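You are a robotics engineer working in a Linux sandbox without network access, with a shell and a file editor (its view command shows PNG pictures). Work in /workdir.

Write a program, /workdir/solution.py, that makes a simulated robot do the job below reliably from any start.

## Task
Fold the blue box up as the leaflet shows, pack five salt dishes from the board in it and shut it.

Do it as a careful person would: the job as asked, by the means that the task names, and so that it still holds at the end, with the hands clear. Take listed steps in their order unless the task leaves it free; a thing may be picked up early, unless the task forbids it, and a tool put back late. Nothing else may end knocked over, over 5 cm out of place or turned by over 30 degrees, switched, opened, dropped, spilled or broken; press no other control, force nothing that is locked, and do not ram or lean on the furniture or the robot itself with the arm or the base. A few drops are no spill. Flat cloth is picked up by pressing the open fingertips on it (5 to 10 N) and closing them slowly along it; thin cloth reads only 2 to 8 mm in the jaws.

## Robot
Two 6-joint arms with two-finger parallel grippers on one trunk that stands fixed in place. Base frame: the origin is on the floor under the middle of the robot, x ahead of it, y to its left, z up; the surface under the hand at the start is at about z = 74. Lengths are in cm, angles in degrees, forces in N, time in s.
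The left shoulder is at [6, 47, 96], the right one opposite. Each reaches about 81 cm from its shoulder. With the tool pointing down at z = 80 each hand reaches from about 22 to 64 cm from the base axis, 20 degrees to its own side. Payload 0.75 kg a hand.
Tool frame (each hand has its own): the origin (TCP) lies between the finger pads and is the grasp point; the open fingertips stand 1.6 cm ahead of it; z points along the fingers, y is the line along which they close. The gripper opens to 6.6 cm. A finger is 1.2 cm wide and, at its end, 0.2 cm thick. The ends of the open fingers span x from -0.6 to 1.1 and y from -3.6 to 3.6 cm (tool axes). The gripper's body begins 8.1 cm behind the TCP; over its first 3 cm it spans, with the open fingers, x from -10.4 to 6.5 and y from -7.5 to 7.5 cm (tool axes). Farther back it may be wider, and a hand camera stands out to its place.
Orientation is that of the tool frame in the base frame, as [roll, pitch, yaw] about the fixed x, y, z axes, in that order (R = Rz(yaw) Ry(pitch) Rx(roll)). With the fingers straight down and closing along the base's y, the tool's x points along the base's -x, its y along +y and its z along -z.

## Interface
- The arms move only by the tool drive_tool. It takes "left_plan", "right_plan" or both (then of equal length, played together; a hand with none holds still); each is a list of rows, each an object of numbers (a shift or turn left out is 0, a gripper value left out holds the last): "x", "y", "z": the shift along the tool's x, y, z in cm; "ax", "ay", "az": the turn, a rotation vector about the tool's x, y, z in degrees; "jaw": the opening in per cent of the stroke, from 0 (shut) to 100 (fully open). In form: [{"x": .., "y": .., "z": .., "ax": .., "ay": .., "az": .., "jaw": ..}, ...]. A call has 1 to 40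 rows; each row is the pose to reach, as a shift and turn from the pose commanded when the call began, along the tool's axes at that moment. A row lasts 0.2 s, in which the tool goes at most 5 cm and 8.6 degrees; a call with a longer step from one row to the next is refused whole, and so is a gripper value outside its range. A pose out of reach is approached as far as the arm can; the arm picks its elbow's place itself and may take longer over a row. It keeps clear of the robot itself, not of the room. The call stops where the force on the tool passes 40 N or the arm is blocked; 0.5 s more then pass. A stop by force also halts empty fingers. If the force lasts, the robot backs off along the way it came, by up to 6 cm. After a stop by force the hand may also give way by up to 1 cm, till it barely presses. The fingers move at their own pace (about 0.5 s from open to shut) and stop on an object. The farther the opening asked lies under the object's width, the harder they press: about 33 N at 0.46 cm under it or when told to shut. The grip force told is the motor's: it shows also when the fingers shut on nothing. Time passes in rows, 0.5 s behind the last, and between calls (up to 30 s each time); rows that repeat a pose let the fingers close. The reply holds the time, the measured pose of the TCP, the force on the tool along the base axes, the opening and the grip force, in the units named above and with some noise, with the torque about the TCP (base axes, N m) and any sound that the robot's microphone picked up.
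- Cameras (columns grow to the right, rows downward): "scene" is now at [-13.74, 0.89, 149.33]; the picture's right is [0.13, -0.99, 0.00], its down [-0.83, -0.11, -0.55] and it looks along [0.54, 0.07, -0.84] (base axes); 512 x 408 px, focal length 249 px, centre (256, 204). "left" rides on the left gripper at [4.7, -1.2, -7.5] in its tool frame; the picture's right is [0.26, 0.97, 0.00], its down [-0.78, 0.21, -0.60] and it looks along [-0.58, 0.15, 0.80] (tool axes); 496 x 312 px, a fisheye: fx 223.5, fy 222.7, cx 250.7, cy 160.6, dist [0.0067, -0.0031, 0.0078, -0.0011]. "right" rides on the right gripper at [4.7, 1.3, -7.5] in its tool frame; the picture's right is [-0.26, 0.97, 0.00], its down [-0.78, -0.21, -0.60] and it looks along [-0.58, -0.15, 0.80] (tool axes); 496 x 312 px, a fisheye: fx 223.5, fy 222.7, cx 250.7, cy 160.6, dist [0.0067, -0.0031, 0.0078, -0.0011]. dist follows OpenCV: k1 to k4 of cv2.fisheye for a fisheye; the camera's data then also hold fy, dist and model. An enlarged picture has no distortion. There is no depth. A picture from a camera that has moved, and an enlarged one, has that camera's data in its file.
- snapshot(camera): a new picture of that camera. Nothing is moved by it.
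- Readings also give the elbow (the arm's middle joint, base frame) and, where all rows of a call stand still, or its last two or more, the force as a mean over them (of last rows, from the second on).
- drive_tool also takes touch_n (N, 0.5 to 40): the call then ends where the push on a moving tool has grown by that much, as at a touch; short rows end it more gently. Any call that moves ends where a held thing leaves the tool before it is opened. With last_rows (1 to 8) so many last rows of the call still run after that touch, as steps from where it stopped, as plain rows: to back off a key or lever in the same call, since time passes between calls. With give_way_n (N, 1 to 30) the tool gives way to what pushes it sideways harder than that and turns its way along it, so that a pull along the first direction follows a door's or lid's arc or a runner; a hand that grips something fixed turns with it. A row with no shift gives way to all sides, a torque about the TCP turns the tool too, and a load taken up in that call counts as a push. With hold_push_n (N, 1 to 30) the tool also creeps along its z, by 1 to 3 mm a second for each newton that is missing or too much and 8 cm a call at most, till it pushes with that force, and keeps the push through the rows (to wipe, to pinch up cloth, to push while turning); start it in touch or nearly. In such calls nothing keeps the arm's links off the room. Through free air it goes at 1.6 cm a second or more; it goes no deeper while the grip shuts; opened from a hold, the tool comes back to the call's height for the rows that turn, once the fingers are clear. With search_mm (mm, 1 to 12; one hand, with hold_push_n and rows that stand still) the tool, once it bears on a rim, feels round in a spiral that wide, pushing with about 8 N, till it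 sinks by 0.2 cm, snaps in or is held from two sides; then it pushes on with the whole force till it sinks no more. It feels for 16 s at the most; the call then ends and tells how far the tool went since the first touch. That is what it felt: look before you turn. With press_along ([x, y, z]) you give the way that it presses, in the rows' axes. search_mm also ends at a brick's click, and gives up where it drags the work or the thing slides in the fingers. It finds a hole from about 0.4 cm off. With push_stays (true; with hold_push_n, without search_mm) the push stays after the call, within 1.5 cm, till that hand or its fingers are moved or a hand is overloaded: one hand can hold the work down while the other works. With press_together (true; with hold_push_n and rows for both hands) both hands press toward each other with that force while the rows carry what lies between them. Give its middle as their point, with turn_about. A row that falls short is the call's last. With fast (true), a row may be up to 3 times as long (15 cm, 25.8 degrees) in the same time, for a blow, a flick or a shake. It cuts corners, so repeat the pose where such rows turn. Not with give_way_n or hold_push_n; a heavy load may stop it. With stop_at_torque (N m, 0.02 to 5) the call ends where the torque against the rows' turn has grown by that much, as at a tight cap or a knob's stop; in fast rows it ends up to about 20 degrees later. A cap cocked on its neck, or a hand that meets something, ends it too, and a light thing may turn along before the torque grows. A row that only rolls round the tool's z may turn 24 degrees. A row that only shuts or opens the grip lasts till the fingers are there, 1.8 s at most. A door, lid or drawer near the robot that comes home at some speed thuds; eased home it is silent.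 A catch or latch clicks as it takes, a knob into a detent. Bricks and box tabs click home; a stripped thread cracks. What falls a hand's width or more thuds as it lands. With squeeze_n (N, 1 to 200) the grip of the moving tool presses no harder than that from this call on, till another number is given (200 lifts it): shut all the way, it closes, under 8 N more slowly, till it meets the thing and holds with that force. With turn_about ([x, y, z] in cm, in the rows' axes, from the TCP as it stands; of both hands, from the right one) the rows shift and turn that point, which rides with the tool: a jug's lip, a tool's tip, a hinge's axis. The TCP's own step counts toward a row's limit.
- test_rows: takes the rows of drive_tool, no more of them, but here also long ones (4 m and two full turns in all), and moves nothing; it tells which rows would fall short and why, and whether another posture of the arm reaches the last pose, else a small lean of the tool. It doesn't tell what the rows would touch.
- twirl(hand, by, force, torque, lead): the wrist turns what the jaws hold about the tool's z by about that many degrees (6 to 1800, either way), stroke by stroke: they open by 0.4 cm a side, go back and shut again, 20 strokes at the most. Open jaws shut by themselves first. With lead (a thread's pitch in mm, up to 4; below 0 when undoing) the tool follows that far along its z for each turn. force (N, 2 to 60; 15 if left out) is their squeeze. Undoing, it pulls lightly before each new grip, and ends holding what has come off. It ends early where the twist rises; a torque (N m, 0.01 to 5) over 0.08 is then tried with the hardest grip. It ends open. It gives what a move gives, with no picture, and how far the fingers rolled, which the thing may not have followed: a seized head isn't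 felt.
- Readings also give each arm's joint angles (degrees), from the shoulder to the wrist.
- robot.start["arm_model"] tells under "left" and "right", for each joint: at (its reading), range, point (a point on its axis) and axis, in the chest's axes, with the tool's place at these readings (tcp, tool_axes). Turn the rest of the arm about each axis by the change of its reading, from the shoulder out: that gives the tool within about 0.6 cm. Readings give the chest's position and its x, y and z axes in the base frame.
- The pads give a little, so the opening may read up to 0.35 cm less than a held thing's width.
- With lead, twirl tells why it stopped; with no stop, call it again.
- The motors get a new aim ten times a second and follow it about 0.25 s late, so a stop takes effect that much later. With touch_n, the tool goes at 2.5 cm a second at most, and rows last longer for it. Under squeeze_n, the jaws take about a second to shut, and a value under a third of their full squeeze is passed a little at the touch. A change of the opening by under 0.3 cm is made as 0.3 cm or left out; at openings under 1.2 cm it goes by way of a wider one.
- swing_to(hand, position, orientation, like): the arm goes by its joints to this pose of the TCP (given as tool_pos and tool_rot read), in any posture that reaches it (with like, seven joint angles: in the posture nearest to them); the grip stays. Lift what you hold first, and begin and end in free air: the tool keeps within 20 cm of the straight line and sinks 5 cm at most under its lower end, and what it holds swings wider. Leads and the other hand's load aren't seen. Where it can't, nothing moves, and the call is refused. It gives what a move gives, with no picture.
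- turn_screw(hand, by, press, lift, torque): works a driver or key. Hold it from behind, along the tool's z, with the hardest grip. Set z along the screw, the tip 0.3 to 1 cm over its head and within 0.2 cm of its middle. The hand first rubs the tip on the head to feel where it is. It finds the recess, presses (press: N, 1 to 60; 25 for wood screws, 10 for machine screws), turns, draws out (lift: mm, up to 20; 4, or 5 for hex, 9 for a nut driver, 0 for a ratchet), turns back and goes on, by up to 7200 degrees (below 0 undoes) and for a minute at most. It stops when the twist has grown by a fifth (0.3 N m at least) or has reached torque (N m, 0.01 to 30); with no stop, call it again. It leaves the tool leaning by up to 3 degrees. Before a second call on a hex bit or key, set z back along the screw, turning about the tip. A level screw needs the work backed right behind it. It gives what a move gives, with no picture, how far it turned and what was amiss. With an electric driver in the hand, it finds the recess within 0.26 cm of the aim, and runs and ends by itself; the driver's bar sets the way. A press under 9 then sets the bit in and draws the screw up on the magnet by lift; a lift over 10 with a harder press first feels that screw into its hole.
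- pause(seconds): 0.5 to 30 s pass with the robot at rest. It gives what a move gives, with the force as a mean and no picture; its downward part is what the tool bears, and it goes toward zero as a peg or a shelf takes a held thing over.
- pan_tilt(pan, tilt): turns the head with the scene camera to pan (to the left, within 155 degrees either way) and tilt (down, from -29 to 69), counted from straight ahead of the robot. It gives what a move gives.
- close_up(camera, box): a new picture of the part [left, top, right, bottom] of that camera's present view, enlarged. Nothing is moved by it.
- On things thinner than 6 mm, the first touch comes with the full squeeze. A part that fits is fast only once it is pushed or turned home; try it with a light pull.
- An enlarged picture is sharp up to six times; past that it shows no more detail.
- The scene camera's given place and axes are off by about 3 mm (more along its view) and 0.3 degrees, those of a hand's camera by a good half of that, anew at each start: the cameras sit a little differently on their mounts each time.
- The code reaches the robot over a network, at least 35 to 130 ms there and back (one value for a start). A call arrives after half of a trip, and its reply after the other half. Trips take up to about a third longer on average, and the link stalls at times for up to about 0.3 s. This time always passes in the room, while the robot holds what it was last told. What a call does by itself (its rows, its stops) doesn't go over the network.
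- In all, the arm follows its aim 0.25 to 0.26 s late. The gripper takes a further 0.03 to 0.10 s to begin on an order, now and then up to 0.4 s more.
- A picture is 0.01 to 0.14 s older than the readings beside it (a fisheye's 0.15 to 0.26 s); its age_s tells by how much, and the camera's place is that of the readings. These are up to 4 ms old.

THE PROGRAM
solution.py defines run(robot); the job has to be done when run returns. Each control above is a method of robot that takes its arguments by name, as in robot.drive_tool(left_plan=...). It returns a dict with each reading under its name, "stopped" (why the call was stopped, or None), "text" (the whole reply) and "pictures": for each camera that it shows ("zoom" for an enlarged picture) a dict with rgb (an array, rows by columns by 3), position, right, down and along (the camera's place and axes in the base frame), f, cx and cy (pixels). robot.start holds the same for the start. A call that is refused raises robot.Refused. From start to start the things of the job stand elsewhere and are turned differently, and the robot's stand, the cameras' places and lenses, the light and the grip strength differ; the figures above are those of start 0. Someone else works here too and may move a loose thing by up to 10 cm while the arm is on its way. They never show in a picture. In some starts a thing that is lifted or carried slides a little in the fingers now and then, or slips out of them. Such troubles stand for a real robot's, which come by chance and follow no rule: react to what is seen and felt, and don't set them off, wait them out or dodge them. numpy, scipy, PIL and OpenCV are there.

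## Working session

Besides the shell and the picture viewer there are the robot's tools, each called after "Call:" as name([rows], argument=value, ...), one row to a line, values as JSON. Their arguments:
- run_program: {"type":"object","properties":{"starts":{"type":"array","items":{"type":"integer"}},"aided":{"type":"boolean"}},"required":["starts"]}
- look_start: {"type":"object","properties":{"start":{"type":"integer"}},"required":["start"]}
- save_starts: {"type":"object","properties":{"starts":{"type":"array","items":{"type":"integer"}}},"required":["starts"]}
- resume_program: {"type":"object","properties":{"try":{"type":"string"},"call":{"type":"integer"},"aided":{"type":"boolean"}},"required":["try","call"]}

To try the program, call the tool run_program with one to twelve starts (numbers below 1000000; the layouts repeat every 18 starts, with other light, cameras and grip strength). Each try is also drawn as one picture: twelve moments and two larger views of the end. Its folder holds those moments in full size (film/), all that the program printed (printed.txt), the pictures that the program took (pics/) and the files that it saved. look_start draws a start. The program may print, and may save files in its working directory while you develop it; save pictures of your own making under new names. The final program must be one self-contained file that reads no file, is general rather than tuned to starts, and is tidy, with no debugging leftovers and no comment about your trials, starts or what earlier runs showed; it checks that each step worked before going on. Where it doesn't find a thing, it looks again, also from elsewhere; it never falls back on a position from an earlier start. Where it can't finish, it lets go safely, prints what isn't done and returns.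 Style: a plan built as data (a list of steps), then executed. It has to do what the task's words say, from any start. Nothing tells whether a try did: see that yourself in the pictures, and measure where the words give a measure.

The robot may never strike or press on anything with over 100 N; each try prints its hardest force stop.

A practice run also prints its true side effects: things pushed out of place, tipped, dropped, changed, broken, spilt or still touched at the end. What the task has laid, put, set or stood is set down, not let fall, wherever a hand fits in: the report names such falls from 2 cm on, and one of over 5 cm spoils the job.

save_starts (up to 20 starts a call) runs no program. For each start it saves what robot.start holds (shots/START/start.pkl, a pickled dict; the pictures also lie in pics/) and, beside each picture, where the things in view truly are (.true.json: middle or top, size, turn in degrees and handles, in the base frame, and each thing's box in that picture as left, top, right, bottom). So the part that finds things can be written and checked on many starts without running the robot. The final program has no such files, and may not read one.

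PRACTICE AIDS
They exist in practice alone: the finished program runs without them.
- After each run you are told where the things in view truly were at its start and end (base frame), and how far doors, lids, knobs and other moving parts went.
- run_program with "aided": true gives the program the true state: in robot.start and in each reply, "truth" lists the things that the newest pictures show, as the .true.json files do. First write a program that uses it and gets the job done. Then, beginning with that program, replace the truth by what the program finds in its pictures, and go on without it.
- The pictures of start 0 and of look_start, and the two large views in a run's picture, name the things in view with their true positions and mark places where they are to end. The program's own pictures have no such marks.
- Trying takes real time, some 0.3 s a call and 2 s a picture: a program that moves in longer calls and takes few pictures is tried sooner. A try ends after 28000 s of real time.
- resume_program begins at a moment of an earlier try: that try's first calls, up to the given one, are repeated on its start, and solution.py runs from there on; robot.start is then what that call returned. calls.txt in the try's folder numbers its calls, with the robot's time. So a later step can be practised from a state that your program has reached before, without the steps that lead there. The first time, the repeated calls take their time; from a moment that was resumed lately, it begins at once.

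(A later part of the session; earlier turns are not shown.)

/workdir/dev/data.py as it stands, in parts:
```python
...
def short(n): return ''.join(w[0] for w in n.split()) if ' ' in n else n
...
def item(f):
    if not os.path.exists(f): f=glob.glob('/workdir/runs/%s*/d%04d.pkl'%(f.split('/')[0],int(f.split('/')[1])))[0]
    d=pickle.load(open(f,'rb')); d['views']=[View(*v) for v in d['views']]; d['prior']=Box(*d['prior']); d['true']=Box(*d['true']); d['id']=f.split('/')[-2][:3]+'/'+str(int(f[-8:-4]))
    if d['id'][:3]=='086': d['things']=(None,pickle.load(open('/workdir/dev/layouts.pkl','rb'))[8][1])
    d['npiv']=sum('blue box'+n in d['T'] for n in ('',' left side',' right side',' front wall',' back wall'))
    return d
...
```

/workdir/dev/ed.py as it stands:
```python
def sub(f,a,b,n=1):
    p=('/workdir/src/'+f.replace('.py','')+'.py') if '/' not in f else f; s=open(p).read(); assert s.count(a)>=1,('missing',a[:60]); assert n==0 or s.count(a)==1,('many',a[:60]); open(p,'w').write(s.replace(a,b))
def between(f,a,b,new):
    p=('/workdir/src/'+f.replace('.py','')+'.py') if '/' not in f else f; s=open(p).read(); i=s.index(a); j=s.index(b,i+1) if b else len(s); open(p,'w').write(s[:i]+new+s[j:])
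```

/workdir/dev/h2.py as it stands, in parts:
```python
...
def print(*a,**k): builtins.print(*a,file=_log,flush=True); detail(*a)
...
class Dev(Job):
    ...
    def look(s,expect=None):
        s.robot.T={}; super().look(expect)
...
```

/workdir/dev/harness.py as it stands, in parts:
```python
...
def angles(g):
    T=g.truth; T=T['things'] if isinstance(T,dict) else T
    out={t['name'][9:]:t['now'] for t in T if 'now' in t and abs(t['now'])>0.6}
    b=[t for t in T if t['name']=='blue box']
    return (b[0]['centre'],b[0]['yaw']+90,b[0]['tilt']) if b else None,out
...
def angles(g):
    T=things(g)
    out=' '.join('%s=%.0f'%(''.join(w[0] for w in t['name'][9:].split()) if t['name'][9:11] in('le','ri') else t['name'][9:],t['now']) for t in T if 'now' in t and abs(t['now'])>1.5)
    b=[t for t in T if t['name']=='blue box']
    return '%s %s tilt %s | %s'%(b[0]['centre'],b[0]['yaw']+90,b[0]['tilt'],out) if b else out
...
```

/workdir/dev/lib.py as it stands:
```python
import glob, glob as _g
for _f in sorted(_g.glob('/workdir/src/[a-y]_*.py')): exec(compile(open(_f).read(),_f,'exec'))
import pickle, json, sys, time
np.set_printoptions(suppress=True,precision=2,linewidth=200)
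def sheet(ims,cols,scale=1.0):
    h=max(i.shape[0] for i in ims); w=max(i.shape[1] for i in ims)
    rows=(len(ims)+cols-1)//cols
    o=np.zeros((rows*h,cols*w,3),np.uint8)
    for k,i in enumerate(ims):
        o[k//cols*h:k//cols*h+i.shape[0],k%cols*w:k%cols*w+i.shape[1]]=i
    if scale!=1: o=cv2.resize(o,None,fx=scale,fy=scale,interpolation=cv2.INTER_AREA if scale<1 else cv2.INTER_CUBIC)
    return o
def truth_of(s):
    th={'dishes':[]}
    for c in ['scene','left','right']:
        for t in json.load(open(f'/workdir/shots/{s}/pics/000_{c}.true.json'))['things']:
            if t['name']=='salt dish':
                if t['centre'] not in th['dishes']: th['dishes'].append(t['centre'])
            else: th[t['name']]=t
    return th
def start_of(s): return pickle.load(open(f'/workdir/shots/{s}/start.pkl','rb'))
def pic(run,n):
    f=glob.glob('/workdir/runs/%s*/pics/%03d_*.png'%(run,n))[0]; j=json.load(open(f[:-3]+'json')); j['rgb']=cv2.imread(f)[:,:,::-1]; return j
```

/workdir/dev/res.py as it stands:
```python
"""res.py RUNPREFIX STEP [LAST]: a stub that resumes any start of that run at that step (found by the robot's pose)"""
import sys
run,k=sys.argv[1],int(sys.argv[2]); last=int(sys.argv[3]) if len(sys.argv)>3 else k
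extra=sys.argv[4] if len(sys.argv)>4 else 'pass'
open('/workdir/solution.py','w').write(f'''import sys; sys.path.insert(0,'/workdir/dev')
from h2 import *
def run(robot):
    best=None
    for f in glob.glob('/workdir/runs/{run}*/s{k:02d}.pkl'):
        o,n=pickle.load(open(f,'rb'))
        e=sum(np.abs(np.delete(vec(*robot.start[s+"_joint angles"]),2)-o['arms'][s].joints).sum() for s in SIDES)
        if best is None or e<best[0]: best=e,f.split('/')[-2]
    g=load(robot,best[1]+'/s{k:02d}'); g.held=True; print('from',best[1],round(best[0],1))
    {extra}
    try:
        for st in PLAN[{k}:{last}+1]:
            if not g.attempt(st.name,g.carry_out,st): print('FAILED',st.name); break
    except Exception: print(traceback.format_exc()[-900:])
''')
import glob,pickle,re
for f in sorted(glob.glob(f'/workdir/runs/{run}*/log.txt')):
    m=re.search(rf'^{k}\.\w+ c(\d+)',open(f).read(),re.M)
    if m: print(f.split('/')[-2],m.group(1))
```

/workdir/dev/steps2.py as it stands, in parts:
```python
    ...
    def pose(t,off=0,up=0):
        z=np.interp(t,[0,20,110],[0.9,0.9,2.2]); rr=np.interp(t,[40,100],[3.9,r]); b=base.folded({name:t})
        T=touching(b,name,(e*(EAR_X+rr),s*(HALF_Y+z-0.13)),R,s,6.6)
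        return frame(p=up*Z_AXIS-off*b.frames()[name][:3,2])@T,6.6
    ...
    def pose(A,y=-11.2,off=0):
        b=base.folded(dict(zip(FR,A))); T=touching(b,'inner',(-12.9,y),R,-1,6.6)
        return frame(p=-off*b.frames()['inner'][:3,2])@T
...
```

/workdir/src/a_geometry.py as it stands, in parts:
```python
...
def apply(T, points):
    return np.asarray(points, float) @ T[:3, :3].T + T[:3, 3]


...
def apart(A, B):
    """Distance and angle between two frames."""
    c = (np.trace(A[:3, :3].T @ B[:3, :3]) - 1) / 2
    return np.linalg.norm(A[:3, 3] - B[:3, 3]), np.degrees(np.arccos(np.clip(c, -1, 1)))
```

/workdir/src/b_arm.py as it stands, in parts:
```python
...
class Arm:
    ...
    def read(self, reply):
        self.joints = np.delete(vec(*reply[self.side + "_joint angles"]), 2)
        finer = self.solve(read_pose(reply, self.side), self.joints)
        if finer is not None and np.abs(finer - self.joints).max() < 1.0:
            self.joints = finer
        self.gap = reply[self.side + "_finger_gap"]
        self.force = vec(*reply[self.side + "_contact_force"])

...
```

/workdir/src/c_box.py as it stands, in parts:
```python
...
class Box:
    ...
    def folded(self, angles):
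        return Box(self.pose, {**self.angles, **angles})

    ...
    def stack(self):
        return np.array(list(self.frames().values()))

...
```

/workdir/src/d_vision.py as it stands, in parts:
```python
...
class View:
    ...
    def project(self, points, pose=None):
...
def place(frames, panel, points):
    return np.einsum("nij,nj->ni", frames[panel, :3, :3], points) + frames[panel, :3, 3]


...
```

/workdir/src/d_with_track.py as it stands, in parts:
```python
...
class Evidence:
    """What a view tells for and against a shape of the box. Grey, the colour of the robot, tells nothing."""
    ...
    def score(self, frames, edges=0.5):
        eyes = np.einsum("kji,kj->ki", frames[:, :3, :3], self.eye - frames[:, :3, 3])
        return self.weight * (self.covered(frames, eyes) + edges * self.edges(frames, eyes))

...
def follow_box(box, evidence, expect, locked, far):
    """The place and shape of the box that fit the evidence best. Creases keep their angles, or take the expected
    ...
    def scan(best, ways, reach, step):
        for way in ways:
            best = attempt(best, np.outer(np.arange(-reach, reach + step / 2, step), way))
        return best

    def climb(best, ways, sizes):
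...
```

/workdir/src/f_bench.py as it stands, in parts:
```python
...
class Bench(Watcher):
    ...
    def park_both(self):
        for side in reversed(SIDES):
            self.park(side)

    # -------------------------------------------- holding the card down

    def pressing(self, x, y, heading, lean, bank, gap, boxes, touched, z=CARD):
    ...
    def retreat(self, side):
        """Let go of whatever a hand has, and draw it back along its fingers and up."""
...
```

```bash
cd /workdir && grep -l "BOARD ERR\|MISFIT" runs/118*/log.txt; grep -n -B6 -A8 "BOARD ERR" runs/118*/detail.txt | cut -c1-200 | head -50; cat src/e_watch.py; cat dev/pics.py dev/x_lid.py
```

```text
runs/118_start71/log.txt
runs/118_start76/log.txt
runs/118_start76/detail.txt-2-   box (42.7 -26.2 12) board [54.   2.5] 90.0 leaflet [ 72.5 -18.5] -6.0 5
runs/118_start76/detail.txt-3-0.push_board c48
runs/118_start76/detail.txt-4-   board err 0.4 1
runs/118_start76/detail.txt-5-   dishes 5+0 
runs/118_start76/detail.txt-6-   right pushing 0.7 [1, 0, 1.5, 42]
runs/118_start76/detail.txt-7-   board err 5.8 1
runs/118_start76/detail.txt:8:   BOARD ERR 5.8 1
runs/118_start76/detail.txt-9-   wished [0.  7.2] board [54.5  8.5] 90.0 true [54.3, 2.7] -91.0
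runs/118_start76/detail.txt-10-1.peel_side c56
runs/118_start76/detail.txt-11-   right slide 1.5 [0, 0]
runs/118_start76/detail.txt-12-  [64] (35.3 -21.7 14) 
runs/118_start76/detail.txt-13-   right edge 1.5 [10, 0, 0]
runs/118_start76/detail.txt-14-   left holder 1.3 [6.6, [0.0, 3.5], 0, 42]
runs/118_start76/detail.txt-15-  [84] rs=23
runs/118_start76/detail.txt-16-2.fold_side c84
# ---------------------------------------------------------------- looking

class Watcher(Rig):
    """The arms with what the cameras tell of the table."""

    def __init__(self, robot):
        super().__init__(robot)
        self.table, self.box, self.board, self.leaflet = 74.0, None, None, None
        self.loose, self.packed = [], []        # dishes on the table or the board, and dishes in the box's axes
        self.clutter = np.zeros((0, 3))         # what else lies about
        self.board_home = None                  # where the board lay at first
        self.locked = []                        # the creases that cannot turn any more
        self.things = np.zeros((1, 3))          # points of all that the hands and the box must keep off
        self.scene_error = np.zeros(6)
        self.scene = self.scene_view(robot.start["pictures"]["scene"])

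    def note(self, *what):
        pass

    def check(self, side):
        pass

    def scene_view(self, picture):
        return View(picture, camera_frame(picture) @ nudge(self.scene_error))

    def overview(self):
        self.scene = self.scene_view(self.robot.snapshot(camera="scene")["pictures"]["scene"])
        return self.scene

    def zoom(self, points, margin=3.0):
        """An enlarged picture from the scene camera that holds these points."""
        pixels, size = self.scene.project(points), vec(*self.scene.rgb.shape[1::-1])
        border = margin * self.scene.focal[0] / np.linalg.norm(np.mean(points, 0) - self.scene.pose[:3, 3])
        half = size / 2 * np.clip(((np.ptp(pixels, axis=0) + 2 * border) / size).max(), 1 / 6, 1)
        middle = np.clip((pixels.min(0) + pixels.max(0)) / 2, half, size - half)
        part = [int(v) for v in np.r_[middle - half, middle + half]]
        return self.scene_view(self.robot.close_up(camera="scene", box=part)["pictures"]["zoom"])

    def hand_view(self, side):
        self.wait(0.5)
        arm = self.arms[side]
        return View(self.robot.snapshot(camera=side)["pictures"][side], arm.eye(arm.joints))

    def take_stock(self, without=None, board=True):
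        dishes = [dish for dish in self.loose if dish is not without] + [self.box.at(*dish) for dish in self.packed]
        movable = [apply(self.board, BOARD_POINTS)] + [dish + DISH_POINTS for dish in dishes]
        self.things = np.concatenate([self.clutter, apply(self.leaflet, LEAFLET_POINTS)] + movable * board)

    def dishes_in(self, view):
        """The dishes that a view shows, each on the level of what it stands on."""
        eye, dishes = view.pose[:3, 3], find_dishes(view, self.board[2, 3])
        for k, dish in enumerate(dishes):
            if np.any(np.abs(apply(inverse(self.board), dish)[:2]) > BOARD_SIZE[:2] / 2):
                sight = dish + 0.72 * DISH_HEIGHT * Z_AXIS - eye
                dishes[k] = dish + sight * (self.table + CARD - dish[2]) / sight[2]
        return dishes

    def count_dishes(self):
        """See where the board lies, which dishes are in the box and where the others stand."""
        around = np.r_[apply(self.board, BOARD_POINTS), self.box.at(0, HALF_Y, 0)[None], self.box.at(0, -HALF_Y, 0)[None]]
        for margin in (9, 20):
            view = self.zoom(around, margin)
            self.board = find_board(view, self.table, self.board[:3, 3])
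            dishes = self.dishes_in(view)
            if len(dishes) == DISH_COUNT:
                break
        local = [apply(inverse(self.box.pose), dish) for dish in dishes]
        inside = [abs(x) < HALF_X and abs(y) < HALF_Y for x, y, _ in local]
        self.packed = [dish for dish, packed in zip(local, inside) if packed]
        self.loose = [dish for dish, packed in zip(dishes, inside) if not packed]
        self.take_stock()

    def track_box(self, views, expect, far):
        """Fit the box to some views; tells by how much the first of them disagrees with it."""
        evidence = [Evidence(view, self.box.pose[:3, 3], apply(self.leaflet, LEAFLET_OUTLINE)) for view in views]
        self.box = follow_box(self.box, evidence, expect, self.locked, far)
        return evidence[0].misfit(self.box)

    def look(self, expect=None):
        """See where the box lies and how it is folded; `expect` are the angles that the last step should have left."""
        far, expect = False, expect or {}
        for allowed in (14, 14, 25, 40, 40):
            before, card = self.box.pose, np.r_[self.box.points()[0], self.box.folded(expect).points()[0]]
            near = [side for side, arm in self.arms.items() if expect and cdist(card, [arm.tip()[:3, 3]]).min() < 14]
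            views = [self.zoom(card, 14 if far else 3)] + [self.hand_view(side) for side in near]
            agrees = self.track_box(views, expect, far) < allowed
            if agrees and not far and apart(before, self.box.pose)[0] < 2.5:
                return
            far = not agrees and not far
        raise Trouble("the box is not seen as it should be")
exec(open('/workdir/dev/data.py').read())
ims=[]
for a in sys.argv[1:]:
    r,ns=a.split(':')
    for n in ns.split(','):
        d=item('/workdir/runs/%s/d%04d.pkl'%(r,int(n))); im=cv2.resize(np.ascontiguousarray(d['views'][0].rgb[:,:,::-1]),(420,335)); cv2.putText(im,r[4:]+' '+n,(5,18),0,0.6,(0,0,255),2); ims.append(im)
cv2.imwrite('/workdir/v/a.png',sheet(ims,3))
def fine(g):
    go=g.go
    def go2(side,ways,**k):
        if side=='right' and len(ways) in (3,6) and ways[0].box is not None and ways[-1].box.angles['back']>60 and ways[-1].gap==STROKE:
            for w in ways:
                r=go(side,[w],**k); g.peek('held %d/%d'%(w.box.angles['back'],w.box.angles['lid']),side='right')
            return r
        return go(side,ways,**k)
    g.go=go2; g.focus=(3,0,4); g.mag=4
```

```bash
cd /workdir && cat src/d_with_track.py; sed -n 1,117p src/c_box.py
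```

```text
# ---------------------------------------------------------------- following the box

def rim_samples(spacing=0.55):
    """Points along the panels' edges, each crease once: panel, point, direction, and whether it is on the crease."""
    rows = []
    for k, (name, (parent, point, axis, outline)) in enumerate(PANELS.items()):
        corners = np.array(outline, float)
        for a, b in zip(corners, np.roll(corners, -1, 0)):
            count = int(np.linalg.norm(b - a) / spacing)
            for p in (a + (b - a) * (i + 0.5) / count for i in range(count)):
                beside = p + 0.1 * np.array([(1, 0), (-1, 0), (0, 1), (0, -1)])
                joined = [other for other in PANELS if other != name and on_panel(other, beside).any()]
                if not joined or parent in joined:
                    rows.append([k, *p, CARD / 2, *unit(b - a), 0, bool(joined)])
    rows = np.array(rows)
    return rows[:, 0].astype(int), rows[:, 1:4], rows[:, 4:7], rows[:, 7] > 0


def face_corners():
    """The panels' outlines in short pieces, since a fisheye bends them: panel and point."""
    rows = []
    for k, (_, _, _, outline) in enumerate(PANELS.values()):
        corners = np.array(outline, float)
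        for a, b in zip(corners, np.roll(corners, -1, 0)):
            rows += [[k, *p, 0] for p in np.linspace(a, b, int(np.linalg.norm(b - a) / 2.5) + 1, endpoint=False)]
    return np.array(rows)[:, 0].astype(int), np.array(rows)[:, 1:]


RIM_PANEL, RIM_POINT, RIM_ALONG, RIM_CREASE = rim_samples()
FACE_PANEL, FACE_POINT = face_corners()
FACE_STARTS = np.flatnonzero(np.diff(FACE_PANEL)) + 1


class Evidence:
    """What a view tells for and against a shape of the box. Grey, the colour of the robot, tells nothing."""

    def __init__(self, view, middle, leaflet):
        self.view, self.eye, self.weight = view, view.pose[:3, 3], 1.0 if view.dist is None else 0.4
        scale = min(view.focal[0] / np.linalg.norm(middle - self.eye), 16.0)
        hue, light = [cv2.GaussianBlur(layer, (0, 0), 0.7) for layer in (view.hue, view.colour.max(2))]
        card = cv2.morphologyEx(np.clip((hue - 0.11) / 0.1, 0, 1), cv2.MORPH_CLOSE, disc(3))
        printed = cv2.fillPoly(np.zeros(hue.shape, np.float32), [np.int32(view.project(leaflet))], 1)
        plain = np.maximum(np.clip((-0.07 - hue) / 0.05, 0, 1) * np.clip((light - 65) / 30, 0, 1), printed * (light > 170))
        self.area = np.float32(card * (1 - printed) - plain * (1 - card)) / scale ** 2
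        self.within = cv2.erode(card, disc(2)) * (1 - printed)
        smooth = cv2.GaussianBlur(np.log(view.colour + 20), (0, 0), 0.6)
        down, right = [slope * self.within[..., None] for slope in np.gradient(smooth, axis=(0, 1))]
        self.grain = cv2.GaussianBlur(np.dstack([(a * b).mean(2) for a, b in ((down, down), (right, right), (down, right))]),
                                      (0, 0), 1.2)

    def covered(self, frames, eyes):
        """The card that the panels cover less the table that they cover, in square cm."""
        corners = place(frames, FACE_PANEL, FACE_POINT + np.outer(eyes[FACE_PANEL, 2] > 0, CARD * Z_AXIS))
        mask = np.zeros(self.area.shape, np.uint8)
        for outline in np.split(np.int32(16 * np.clip(self.view.project(corners), -3e3, 3e3) - 8), FACE_STARTS):
            cv2.fillPoly(mask, [outline], 1, shift=4)
        return cv2.mean(self.area, mask)[0] * cv2.countNonZero(mask)

    def edges(self, frames, eyes):
        """How well the panels' unhidden edges agree with the lines within the card."""
        points = place(frames, RIM_PANEL, RIM_POINT)
        pixels = self.view.project(points)
        keep = np.flatnonzero(self.view.holds(pixels))
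        keep = keep[self.within[pixels[keep, 1].astype(int), pixels[keep, 0].astype(int)] > 0.5]
        sights = (points[keep] - self.eye) @ frames[:, :3, :3]
        share = (CARD / 2 - eyes[:, 2:]) / np.where(sights[..., 2] == 0, 1e-9, sights[..., 2])
        cell = np.clip((eyes[:, None, :2] + share[..., None] * sights[..., :2] + (17, 19)) * GRID, 0,
                       np.array(PANEL_MASKS.shape[1:]) - 1).astype(int)
        before = (share > 0) & ((1 - share) * np.linalg.norm(sights[0], axis=1) > 0.4)
        keep = keep[~(before & PANEL_MASKS[np.arange(len(frames))[:, None], cell[..., 0], cell[..., 1]]).any(0)]
        if not len(keep):
            return 0.0
        ahead = place(frames, RIM_PANEL[keep], RIM_POINT[keep] + 0.1 * RIM_ALONG[keep])
        u, v = unit(self.view.project(ahead) - pixels[keep]).T
        grain = cv2.remap(self.grain, np.float32(pixels[keep] - 0.5)[None], None, cv2.INTER_LINEAR)[0]
        across = np.sqrt(np.maximum(grain[:, 0] * u * u + grain[:, 1] * v * v - 2 * grain[:, 2] * u * v, 0))
        return (across / (across + 0.08) - np.where(RIM_CREASE[keep], 0.15, 0.3)).sum()

    def score(self, frames, edges=0.5):
        eyes = np.einsum("kji,kj->ki", frames[:, :3, :3], self.eye - frames[:, :3, 3])
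        return self.weight * (self.covered(frames, eyes) + edges * self.edges(frames, eyes))

    def misfit(self, box):
        """The area in which the picture and the box's outline disagree."""
        return np.maximum(self.area, 0).sum() - self.score(box.stack(), 0) / self.weight


CREASE_RANGES = {"side": (-5, 115), "ear": (-70, 115), "front": (-5, 100), "top": (-10, 110), "inner": (-10, 115),
                 "back": (-5, 100), "lid": (-10, 105), "wing": (-20, 115), "tuck": (-25, 115)}
CHAINS = (("front", "top"), ("top", "inner"), ("back", "lid"), ("lid", "tuck"))


def follow_box(box, evidence, expect, locked, far):
    """The place and shape of the box that fit the evidence best. Creases keep their angles, or take the expected
    ones, unless the pictures speak against it. A state is the shift in x and y, the turn, and the angles."""
    old, new = [vec(0, 0, 0, *[each.angles[name] for name in CREASES]) for each in (box, box.folded(expect))]
    loose = np.array([bool(expect)] * 3 + [name in expect for name in CREASES])
    low, high = np.array([(-15, 15), (-15, 15), (-60, 60)] + [CREASE_RANGES[name.split()[-1]] for name in CREASES]).T
    ways = np.diag([1, 1, 4] + [10] * len(CREASES))
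    turns = {name: way for name, way in zip(CREASES, ways[3:]) if name not in locked}
    placing, folding, worked = ways[:3], list(turns.values()), [way for name, way in turns.items() if name in expect]
    pairs = [turns[a] - share * turns[b] for a, b in CHAINS if a in turns for share in (1, 2)]

    def shape(x):
        return Box(box.pose @ frame(rot_z(x[2]), (*x[:2], 0)), zip(CREASES, x[3:]))

    def rated(x):
        frames, change = shape(x).stack(), np.minimum(np.abs(x - new), np.abs(x - old)) / ways.diagonal()
        doubt = np.where(loose, 0.25 * np.log1p((change / 1.2) ** 2), 0.8 * np.log1p((change / 0.3) ** 2))
        return sum(each.score(frames) for each in evidence) - doubt.sum(), tuple(x)

    def attempt(best, moves):
        return max([best] + [rated(x) for x in best[1] + moves if np.all((x >= low) & (x <= high))])

    def scan(best, ways, reach, step):
        for way in ways:
            best = attempt(best, np.outer(np.arange(-reach, reach + step / 2, step), way))
        return best

    def climb(best, ways, sizes):
        for size in sizes:
            was = -np.inf
            while best[0] > was + 0.05:
                was = best[0]
                for way in ways:
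                    best = attempt(best, np.outer((-size, size), way))
        return best

    best = max(rated(new), rated(old))
    if far:
        best = attempt(best, np.array(list(product(*[np.arange(-12, 13, 3)] * 2, (-6, -3, 0, 3, 6)))) @ placing)
    starts = {best, climb(best, placing, (2.4, 0.8, 0.3))}
    best = max(climb(scan(start, worked, 15, 0.35), [*folding, *placing], (0.3,)) for start in starts)
    if expect or far:
        best = scan(climb(best, [*worked, *placing], (0.15,)), [*folding, *pairs], 10 if far else 3.6, 0.4)
    best = climb(climb(best, [*ways, *pairs], (0.15,)), [*placing, *worked], (0.06,))
    return shape(vec(*best[1]))
# ---------------------------------------------------------------- the box
# Box axes: x from the front wall to the lid, y to the left, z up; the origin is on the table under the floor's middle.

CARD = 0.27
HALF_X, HALF_Y, WALL = 6.14, 13.15, 3.95
EAR_X, FRONT_EAR_END, BACK_EAR_END = 5.85, 10.78, 10.45
SIDE_TOP, TOP_END, INNER_END, TAB_END = 17.0, 10.7, 14.37, 14.67
LID_END, LID_Y, TUCK_END, WING_END = 21.25, 12.72, 24.35, 15.75
BEND_X = HALF_X + WALL


def mirrored(half):
    return half + [(x, -y) for x, y in reversed(half)]


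def make_panels():
    """name: (parent, point on the crease, axis of the fold, outline on the flat blank)"""
    panels = {
        "floor": (None, (0, 0), (0, 1), mirrored([(-HALF_X, HALF_Y), (HALF_X, HALF_Y)])),
        "front": ("floor", (-HALF_X, 0), (0, 1), mirrored([(-BEND_X, HALF_Y), (-HALF_X, HALF_Y)])),
        "top": ("front", (-BEND_X, 0), (0, 1), mirrored([(-TOP_END, 12.8), (-BEND_X, 12.8)])),
        "inner": ("top", (-TOP_END, 0), (0, 1), mirrored([(-INNER_END, 5.45), (-TAB_END, 5.6), (-TAB_END, 8.8),
                                                          (-INNER_END, 8.95), (-INNER_END, 12.5), (-TOP_END, 12.8)])),
        "back": ("floor", (HALF_X, 0), (0, -1), mirrored([(HALF_X, HALF_Y), (BEND_X, HALF_Y)])),
        "lid": ("back", (BEND_X, 0), (0, -1), mirrored([(BEND_X, LID_Y), (LID_END, LID_Y)])),
        "tuck": ("lid", (LID_END, 0), (0, -1), mirrored([(LID_END, 12.15), (TUCK_END, 11.0)])),
    }
    for side, s in SIGN.items():
        for name, parent, point, axis, outline in (
                ("side", "floor", (0, HALF_Y), (s, 0),
                 [(-EAR_X, HALF_Y), (-EAR_X, SIDE_TOP), (EAR_X, SIDE_TOP), (EAR_X, HALF_Y)]),
                ("front ear", side + " side", (-EAR_X, 15), (0, 1),
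                 [(-EAR_X, 13.45), (-FRONT_EAR_END, 13.45), (-FRONT_EAR_END, 15.8), (-8.95, 16.8), (-EAR_X, 16.8)]),
                ("back ear", side + " side", (EAR_X, 15), (0, -1),
                 [(EAR_X, 16.8), (8.5, 16.8), (BACK_EAR_END, 15.8), (BACK_EAR_END, 13.45), (EAR_X, 13.45)]),
                ("wing", "lid", (15, LID_Y), (s, 0),
                 [(10.65, LID_Y), (10.75, 13.3), (11.2, 13.95), (12.2, 14.8), (13.95, WING_END), (19.45, WING_END),
                  (20.6, LID_Y)])):
            panels[side + " " + name] = (parent, (point[0], s * point[1]), axis, [(x, s * y) for x, y in outline][::s])
    return panels


PANELS = make_panels()
CREASES = list(PANELS)[1:]
GRID = 20


def panel_masks():
    masks = np.zeros((len(PANELS), 44 * GRID, 38 * GRID), np.uint8)
    for mask, (_, _, _, outline) in zip(masks, PANELS.values()):
        corners = (np.array(outline) + (17, 19)) * GRID - 0.5
        cv2.fillPoly(mask, [np.round(corners[:, ::-1] * 16).astype(np.int32)], 1, shift=4)
    return masks.astype(bool)


PANEL_MASKS = panel_masks()


def on_panel(name, points):
    """Which of these points of the flat blank lie within a panel's outline."""
    mask = PANEL_MASKS[list(PANELS).index(name)]
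    cell = np.floor(np.clip((points[:, :2] + (17, 19)) * GRID, 0, np.array(mask.shape) - 1)).astype(int)
    return mask[cell[:, 0], cell[:, 1]]


def panel_points(name):
    """Points along a panel's outline and across its face."""
    corners = np.c_[PANELS[name][3], np.full(len(PANELS[name][3]), CARD / 2)]
    rim = [np.linspace(a, b, int(np.linalg.norm(b - a) / 0.7) + 1, endpoint=False)
           for a, b in zip(corners, np.roll(corners, -1, 0))]
    grid = np.array(list(product(np.arange(-15, 25, 1.3), np.arange(-16.9, 17, 1.3), [CARD / 2])))
    return np.concatenate(rim + [grid[on_panel(name, grid)]])


PANEL_POINTS = {name: panel_points(name) for name in PANELS}


class Box:
    """Where the box lies and how far each crease is folded."""

    def __init__(self, pose, angles=None):
        self.pose = pose
        self.angles = dict(angles or dict.fromkeys(CREASES, 0.0))

    def folded(self, angles):
        return Box(self.pose, {**self.angles, **angles})

    def frames(self):
        """For each panel, the frame that takes it from the flat blank to the room."""
        frames = {"floor": self.pose}
        for name in CREASES:
            parent, point, axis, _ = PANELS[name]
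            frames[name] = frames[parent] @ about(vec(*point, CARD / 2), self.angles[name] * vec(*axis, 0))
        return frames

    def stack(self):
        return np.array(list(self.frames().values()))

    def at(self, *point):
        return apply(self.pose, point)

    def hand(self, heading, lean=0.0, bank=0.0):
        return self.pose[:3, :3] @ hand(heading, lean, bank)

    def tipped(self, name, angle):
        """The box turned about one of the floor's creases, with that panel left lying on the table."""
        _, point, axis, _ = PANELS[name]
        turn = about(vec(*point, CARD / 2), -angle * vec(*axis, 0))
        return Box(self.pose @ turn, {**self.angles, name: angle})

    def points(self, skip=()):
        """Points of all panels, and which of them belong to the panels in `skip`."""
        frames = self.frames()
        return (np.concatenate([apply(frames[name], p) for name, p in PANEL_POINTS.items()]),
                np.concatenate([np.full(len(p), name in skip) for name, p in PANEL_POINTS.items()]))
```

```bash
cd /workdir && grep -n "board err\|wished" runs/118_start76/detail.txt | head -20; ls runs/118_start76/d04*; python3 dev/pics.py 118_start76:406,411,425,440,456,471 2>&1 | tail -3; cat dev/data.py
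```

```text
4:   board err 0.4 1
7:   board err 5.8 1
9:   wished [0.  7.2] board [54.5  8.5] 90.0 true [54.3, 2.7] -91.0
220:   wished [-0.  -5.8] board [54.5  3. ] 90.0 true  None
runs/118_start76/d0406.pkl
runs/118_start76/d0409.pkl
runs/118_start76/d0413.pkl
runs/118_start76/d0422.pkl
runs/118_start76/d0424.pkl
runs/118_start76/d0429.pkl
runs/118_start76/d0438.pkl
runs/118_start76/d0440.pkl
runs/118_start76/d0445.pkl
runs/118_start76/d0454.pkl
runs/118_start76/d0456.pkl
runs/118_start76/d0461.pkl
runs/118_start76/d0471.pkl
runs/118_start76/d0474.pkl
runs/118_start76/d0480.pkl
runs/118_start76/d0492.pkl
runs/118_start76/d0495.pkl
    d=item('/workdir/runs/%s/d%04d.pkl'%(r,int(n))); im=cv2.resize(np.ascontiguousarray(d['views'][0].rgb[:,:,::-1]),(420,335)); cv2.putText(im,r[4:]+' '+n,(5,18),0,0.6,(0,0,255),2); ims.append(im)
  File "<string>", line 6, in item
ValueError: invalid literal for int() with base 10: 'workdir'
exec(open('/workdir/dev/lib.py').read())
import os
def short(n): return ''.join(w[0] for w in n.split()) if ' ' in n else n
def items(*runs): return [f for r in runs for f in sorted(glob.glob('/workdir/runs/%s*/d[0-9]*.pkl'%r))]
def item(f):
    if not os.path.exists(f): f=glob.glob('/workdir/runs/%s*/d%04d.pkl'%(f.split('/')[0],int(f.split('/')[1])))[0]
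    d=pickle.load(open(f,'rb')); d['views']=[View(*v) for v in d['views']]; d['prior']=Box(*d['prior']); d['true']=Box(*d['true']); d['id']=f.split('/')[-2][:3]+'/'+str(int(f[-8:-4]))
    if d['id'][:3]=='086': d['things']=(None,pickle.load(open('/workdir/dev/layouts.pkl','rb'))[8][1])
    d['npiv']=sum('blue box'+n in d['T'] for n in ('',' left side',' right side',' front wall',' back wall'))
    return d
def draw(v,boxes,scale=1,text=''):
    im=cv2.resize(np.ascontiguousarray(v.rgb[:,:,::-1]),None,fx=scale,fy=scale,interpolation=cv2.INTER_CUBIC)
    for b,c in zip(boxes,[(0,0,255),(0,255,0)]):
        for u in visible_edges(b,v)[2]: cv2.circle(im,tuple((u*scale).astype(int)),1,c,-1) if scale>1 else im.__setitem__((int(u[1]),int(u[0])),c)
    cv2.putText(im,text,(5,15),0,0.5,(0,0,255),1); return im
```

```bash
cd /workdir && cat > dev/t_v.py <<'EOF'
exec(open('/workdir/dev/data.py').read())
ims=[]
for a in sys.argv[1:]:
    r,ns=a.split(':')
    for n in ns.split(','):
        d=item('/workdir/runs/%s/d%04d.pkl'%(r,int(n)))
        for v in d['views']:
            im=cv2.resize(np.ascontiguousarray(v.rgb[:,:,::-1]),(600,450)); cv2.putText(im,r[4:]+' '+n,(5,18),0,0.6,(0,0,255),2); ims.append(im)
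cv2.imwrite('/workdir/v/a.png',sheet(ims,2))
EOF
python3 dev/t_v.py 118_start76:406,471; sed -n 128,160p runs/118_start76/detail.txt | cut -c1-160
```

```text
   left take 0.9 [-40.5]
   left take 0.7 [-40.5]
   left take 0.6 [-40.5]
   left take 0.7 [-15.5]
   left take 0.6 [-15.5]
   left take 0.6 [-38.8]
   left take 0.7 [-38.8]
   left take 0.7 [-35.5]
   left take 0.6 [-35.5]
   left take 0.7 [-10.5]
   left take 0.7 [14.5]
   left take 0.6 [-31.4]
   left take 0.6 [-31.4]
   left take 0.6 [-31.4]
   right take 1.5 [63.9]
   right put 1.2 [45.7]
   left take 0.9 [-40.5]
   left put 1.5 [-61.9]
   gap 3.85
   gap 3.85
   gap 3.85
   left take 1.5 [-61.9]
   left take 1.5 [-61.9]
   left take 1.5 [-61.9]
   left take 0.8 [-36.9]
   left take 1.5 [-86.9]
   left take 0.6 [-38.8]
   left take 0.7 [-38.8]
   left take 0.7 [-35.5]
   left take 0.6 [-35.5]
   left take 0.7 [-10.5]
   left take 0.6 [-10.5]
   left take 0.6 [-31.4]
```

View /workdir/v/a.png

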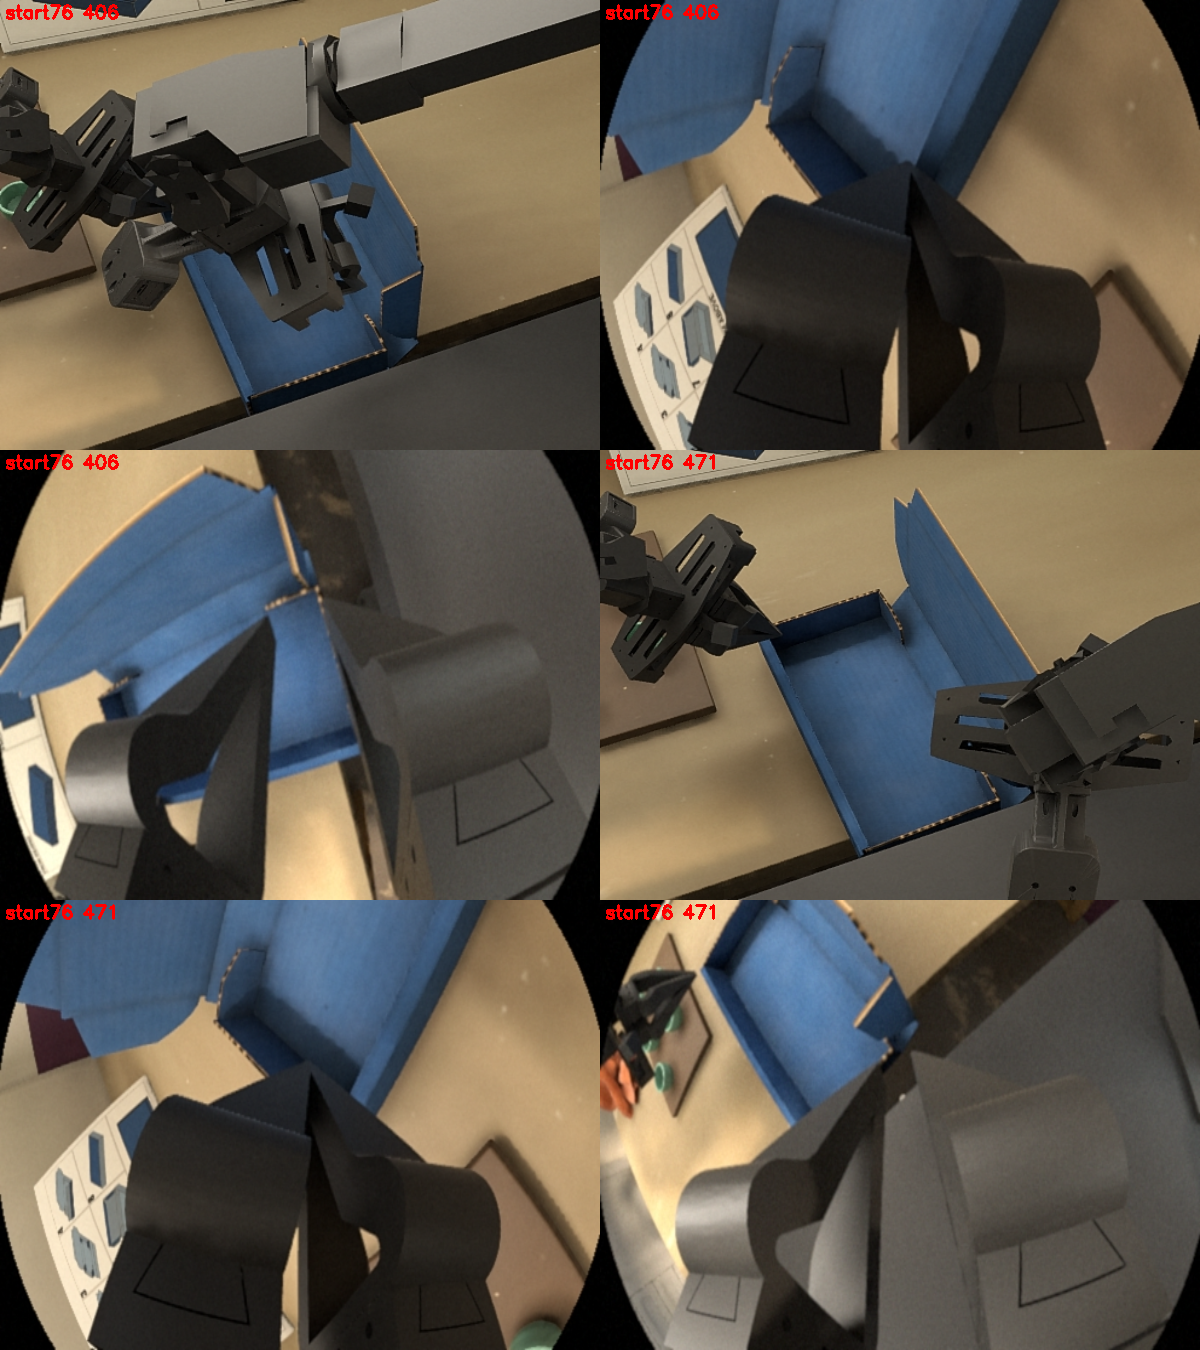

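```bash
cd /workdir && cat > dev/t_s.py <<'EOF'
exec(open('/workdir/dev/data.py').read())
d=item('/workdir/runs/118_start76/d0406.pkl')
ev=[Evidence(v,d['prior'].pose[:3,3],apply(d['things'][1],LEAFLET_OUTLINE)) for v in d['views']]
b=follow_box(d['prior'],ev,d['expect'],list(TRAY),False)
print({short(n):(round(b.angles[n]),round(d['true'].angles[n]),round(d['prior'].angles[n])) for n in CREASES}, apart(b.pose,d['true'].pose))
for base in (b,d['true']):
  for a in range(0,116,9):
    fr=base.folded({'right wing':a}).stack()
    print(a,[ '%.1f+%.1f'%(e.score(fr,0),e.score(fr)-e.score(fr,0)) for e in ev], round(sum(e.score(fr) for e in ev),1))
ims=[]
for v,e in zip(d['views'][::2],ev[::2]):
    im=np.clip(128+e.area/np.abs(e.area).max()*127,0,255).astype(np.uint8); im=cv2.cvtColor(im,cv2.COLOR_GRAY2BGR)
    for bb,c in ((b,(0,0,255)),(d['true'],(0,255,0))):
        for u in v.project(place(bb.stack(),RIM_PANEL,RIM_POINT)): cv2.circle(im,tuple(u.astype(int).tolist()),1,c,-1)
    ims.append(cv2.resize(im,(700,520)))
cv2.imwrite('/workdir/v/a.png',sheet(ims,2))
EOF
python3 dev/t_s.py
```

```text
{'front': (88, 89, 89), 'top': (86, 83, 88), 'inner': (91, 96, 91), 'back': (55, 49, 52), 'lid': (35, 38, 35), 'tuck': (-1, -1, -1), 'ls': (90, 89, 90), 'lfe': (89, 90, 89), 'lbe': (86, 87, 86), 'lw': (-2, 0, -2), 'rs': (92, 92, 92), 'rfe': (90, 90, 90), 'rbe': (84, 88, 86), 'rw': (27, 94, -1)} (np.float64(0.1284377996050718), np.float64(0.09881210881678805))
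0 ['229.1+27.8', '75.1+3.2', '189.1+5.2'] 529.3
9 ['231.2+27.8', '75.1+3.2', '189.0+5.2'] 531.4
18 ['233.5+27.8', '75.1+3.2', '189.1+5.2'] 533.8
27 ['235.0+27.8', '75.1+3.2', '189.2+5.2'] 535.4
36 ['234.6+27.3', '75.1+3.2', '189.3+5.2'] 534.7
45 ['234.7+26.5', '75.1+3.2', '189.3+5.2'] 533.9
54 ['234.7+26.9', '75.1+3.2', '189.3+5.2'] 534.3
63 ['234.6+27.1', '75.1+3.2', '189.3+5.2'] 534.5
72 ['234.8+27.6', '75.1+3.2', '189.3+5.2'] 535.2
81 ['235.0+28.9', '75.1+3.2', '189.3+5.2'] 536.6
90 ['235.0+31.3', '75.1+3.2', '189.3+5.1'] 539.0
99 ['235.0+31.2', '75.1+3.2', '189.3+5.3'] 539.1
108 ['235.0+30.2', '75.1+3.2', '189.3+4.9'] 537.6
0 ['210.4+19.7', '74.5+3.0', '169.0+3.3'] 479.9
9 ['212.6+19.7', '74.5+3.0', '169.0+3.3'] 482.1
18 ['214.8+19.7', '74.5+3.0', '169.0+3.3'] 484.3
27 ['217.4+19.7', '74.5+3.0', '169.0+3.3'] 487.0
36 ['217.8+19.7', '74.5+3.0', '169.1+3.3'] 487.4
45 ['217.2+19.3', '74.5+3.0', '169.2+3.3'] 486.6
54 ['217.2+18.9', '74.5+3.0', '169.2+3.3'] 486.0
63 ['217.4+19.5', '74.5+3.0', '169.2+3.3'] 486.9
72 ['217.5+19.9', '74.5+3.0', '169.2+3.3'] 487.4
81 ['217.5+19.8', '74.5+3.0', '169.2+3.3'] 487.3
90 ['217.7+20.3', '74.5+3.0', '169.2+3.5'] 488.2
99 ['217.7+20.6', '74.5+3.0', '169.2+3.4'] 488.4
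108 ['218.0+20.6', '74.5+3.0', '169.2+3.0'] 488.4
```

```bash
cd /workdir && cp -r src old/src_ctx8 && python3 - <<'EOF'
exec(open('/workdir/dev/ed.py').read())
sub('d_with_track',"""        best = scan(climb(best, [*worked, *placing], (0.15,)), [*folding, *pairs], 10 if far else 3.6, 0.4)
""","""        best = scan(climb(best, [*worked, *placing], (0.15,)), [*folding, *pairs], 10 if far else 3.6, 0.4)
        best = scan(climb(best, [*pairs, *folding], (0.15,)), worked, 15, 0.35)
""")
sub('i_plan',"""                for side in reversed(SIDES):
                    self.retreat(side)
            self.look(expect)
""","""                self.back_off()
                self.look(expect)
                self.park_both()
            self.look(expect)
""")
sub('i_plan',"""        for side in reversed(SIDES):
            with suppress(Trouble, self.robot.Refused):
                self.retreat(side)
        return False
""","""        self.back_off()
        return False
""")
open('/workdir/src/f_bench.py','a').write('''
    def back_off(self):
        """Both hands retreat; if one finds the other in its way, it tries again after it."""
        waiting = list(reversed(SIDES))
        for side in waiting * 2:
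            with suppress(Trouble, self.robot.Refused):
                if side in waiting:
                    self.retreat(side)
                    waiting.remove(side)
''')
EOF
tail -22 src/f_bench.py; python3 dev/t_s.py | head -1; python3 dev/res.py 118 23 23 "exec(open('/workdir/dev/x_lid.py').read(),globals()); fine(g)" | grep start54
```

```text
        self.check(side)
        self.go(side, stroke.leave, speed=8, mode=LOADED)

    def retreat(self, side):
        """Let go of whatever a hand has, and draw it back along its fingers and up."""
        if self.holding[side]:
            return self.let_go(side)
        arm = self.arms[side]
        now = Way(arm.tip(), min(STROKE, arm.gap + 1.2))
        arm.goal = arm.joints
        back = Way(now.pose @ frame(p=(0, 0, -4)), now.gap)
        ways = [way for way in (now, back, self.above(back, 12)) if self.room(side, [way]) > -0.5]
        self.go(side, ways or [now], speed=6, mode=PRESSING)

    def back_off(self):
        """Both hands retreat; if one finds the other in its way, it tries again after it."""
        waiting = list(reversed(SIDES))
        for side in waiting * 2:
            with suppress(Trouble, self.robot.Refused):
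                if side in waiting:
                    self.retreat(side)
                    waiting.remove(side)
{'front': (88, 89, 89), 'top': (88, 83, 88), 'inner': (90, 96, 91), 'back': (55, 49, 52), 'lid': (35, 38, 35), 'tuck': (-2, -1, -1), 'ls': (90, 89, 90), 'lfe': (89, 90, 89), 'lbe': (86, 87, 86), 'lw': (-2, 0, -2), 'rs': (92, 92, 92), 'rfe': (90, 90, 90), 'rbe': (84, 88, 86), 'rw': (91, 94, -1)} (np.float64(0.11960864171354887), np.float64(0.14118789122184358))
118_start54 562
```

Call:
resume_program(try="118_start54", call=562, aided=true)

```text
start 54: the program ran to its end; ended at 1337 s after 116 calls; force stops 3, the hardest at 44 N; side effects: none; picture: runs/120_start54/film.png
truly, at the start (base frame, cm): blue box middle [29.3, -13.1, 74.1], turned -102.0 degrees; salt dish middle [41.1, 11.5, 76.4], turned -103.0 degrees; blue box inside top [29.5, -13.1, 74.3], turned -102.0 degrees; salt dish middle [31.0, 21.6, 76.4], turned -103.0 degrees; salt dish middle [46.6, 18.1, 76.4], turned -103.0 degrees; salt dish middle [33.3, 13.3, 76.4], turned -103.0 degrees; salt dish middle [38.8, 19.8, 76.4], turned -103.0 degrees; blue box back wall middle [37.2, -14.7, 74.1], turned to -0.0 degrees (shut 90.0, open 0.0); blue box lid middle [44.7, -16.2, 74.1], turned to -0.0 degrees (shut 90.0, open 0.0); blue box left back ear middle [40.2, 0.1, 74.1], turned to 0.0 degrees (shut 90.0, open 0.0); blue box left lid wing middle [47.8, -2.5, 74.1], turned to 0.0 degrees (shut 90.0, open 0.0); blue box lid flap middle [51.7, -17.7, 74.1], turned to -0.0 degrees (shut 90.0, open 0.0); board middle [38.0, 16.1, 74.6], turned -103.0 degrees; blue box left side middle [32.4, 1.7, 74.1], turned to 0.0 degrees (shut 90.0, open 0.0);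 blue box right lid wing middle [42.1, -30.1, 74.1], turned to 0.0 degrees (shut 90.0, open 0.0); blue box right back ear middle [34.1, -29.5, 74.1], turned to 0.0 degrees (shut 90.0, open 0.0)
truly, at the end (base frame, cm): blue box middle [35.9, -13.4, 74.1], turned 179.0 degrees; blue box inside top [35.9, -13.5, 74.3], turned 179.0 degrees; blue box wall top middle [36.0, -7.5, 78.1], turned to 89.1 degrees (shut 90.0, open 0.0); blue box front wall middle [36.0, -7.2, 76.1], turned to 89.2 degrees (shut 90.0, open 0.0); blue box inner wall middle [36.0, -7.9, 76.2], turned to 89.9 degrees (shut 90.0, open 0.0); blue box lid flap middle [36.0, -8.3, 76.3], turned to 85.0 degrees (shut 90.0, open 0.0); blue box lid middle [35.9, -14.1, 77.9], turned to 94.3 degrees (shut 90.0, open 0.0); blue box back wall middle [35.8, -19.6, 76.1], turned to 86.8 degrees (shut 90.0, open 0.0); blue box right lid wing middle [23.2, -13.6, 76.5], turned to 89.4 degrees (shut 90.0, open 0.0); blue box right side middle [22.8, -13.1, 76.1], turned to 91.8 degrees (shut 90.0, open 0.0); blue box left side middle [49.0, -13.6, 76.1], turned to 89.9 degrees (shut 90.0, open 0.0); board middle [38.0, 16.1, 74.6], turned -103.0 degrees; box leaflet middle [73.6, -15.7, 87.3], turned -104.0 degrees
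truly, parts that move: blue box back wall turns from 90 (shut) to 0 (open) degrees: -0 at the start, -0.4 to 91.2 on the way, 86.8 at the end; blue box lid turns from 90 (shut) to 0 (open) degrees: -0 at the start, -0 to 94.3 on the way, 94.3 at the end; blue box left back ear turns from 90 (shut) to 0 (open) degrees: 0 at the start, -45.7 to 147.9 on the way, 89.3 at the end; blue box left lid wing turns from 90 (shut) to 0 (open) degrees: 0 at the start, 0 to 150.9 on the way, 87.9 at the end; blue box lid flap turns from 90 (shut) to 0 (open) degrees: -0 at the start, -12.3 to 115.5 on the way, 85 at the end; blue box left side turns from 90 (shut) to 0 (open) degrees: 0 at the start, -0.1 to 150.6 on the way, 89.9 at the end; blue box right lid wing turns from 90 (shut) to 0 (open) degrees: 0 at the start, 0 to 153.1 on the way, 89.4 at the end; blue box right back ear turns from 90 (shut) to 0 (open) degrees: 0 at the start, -78.9 to 149.3 on the way, 89.4 at the end
```

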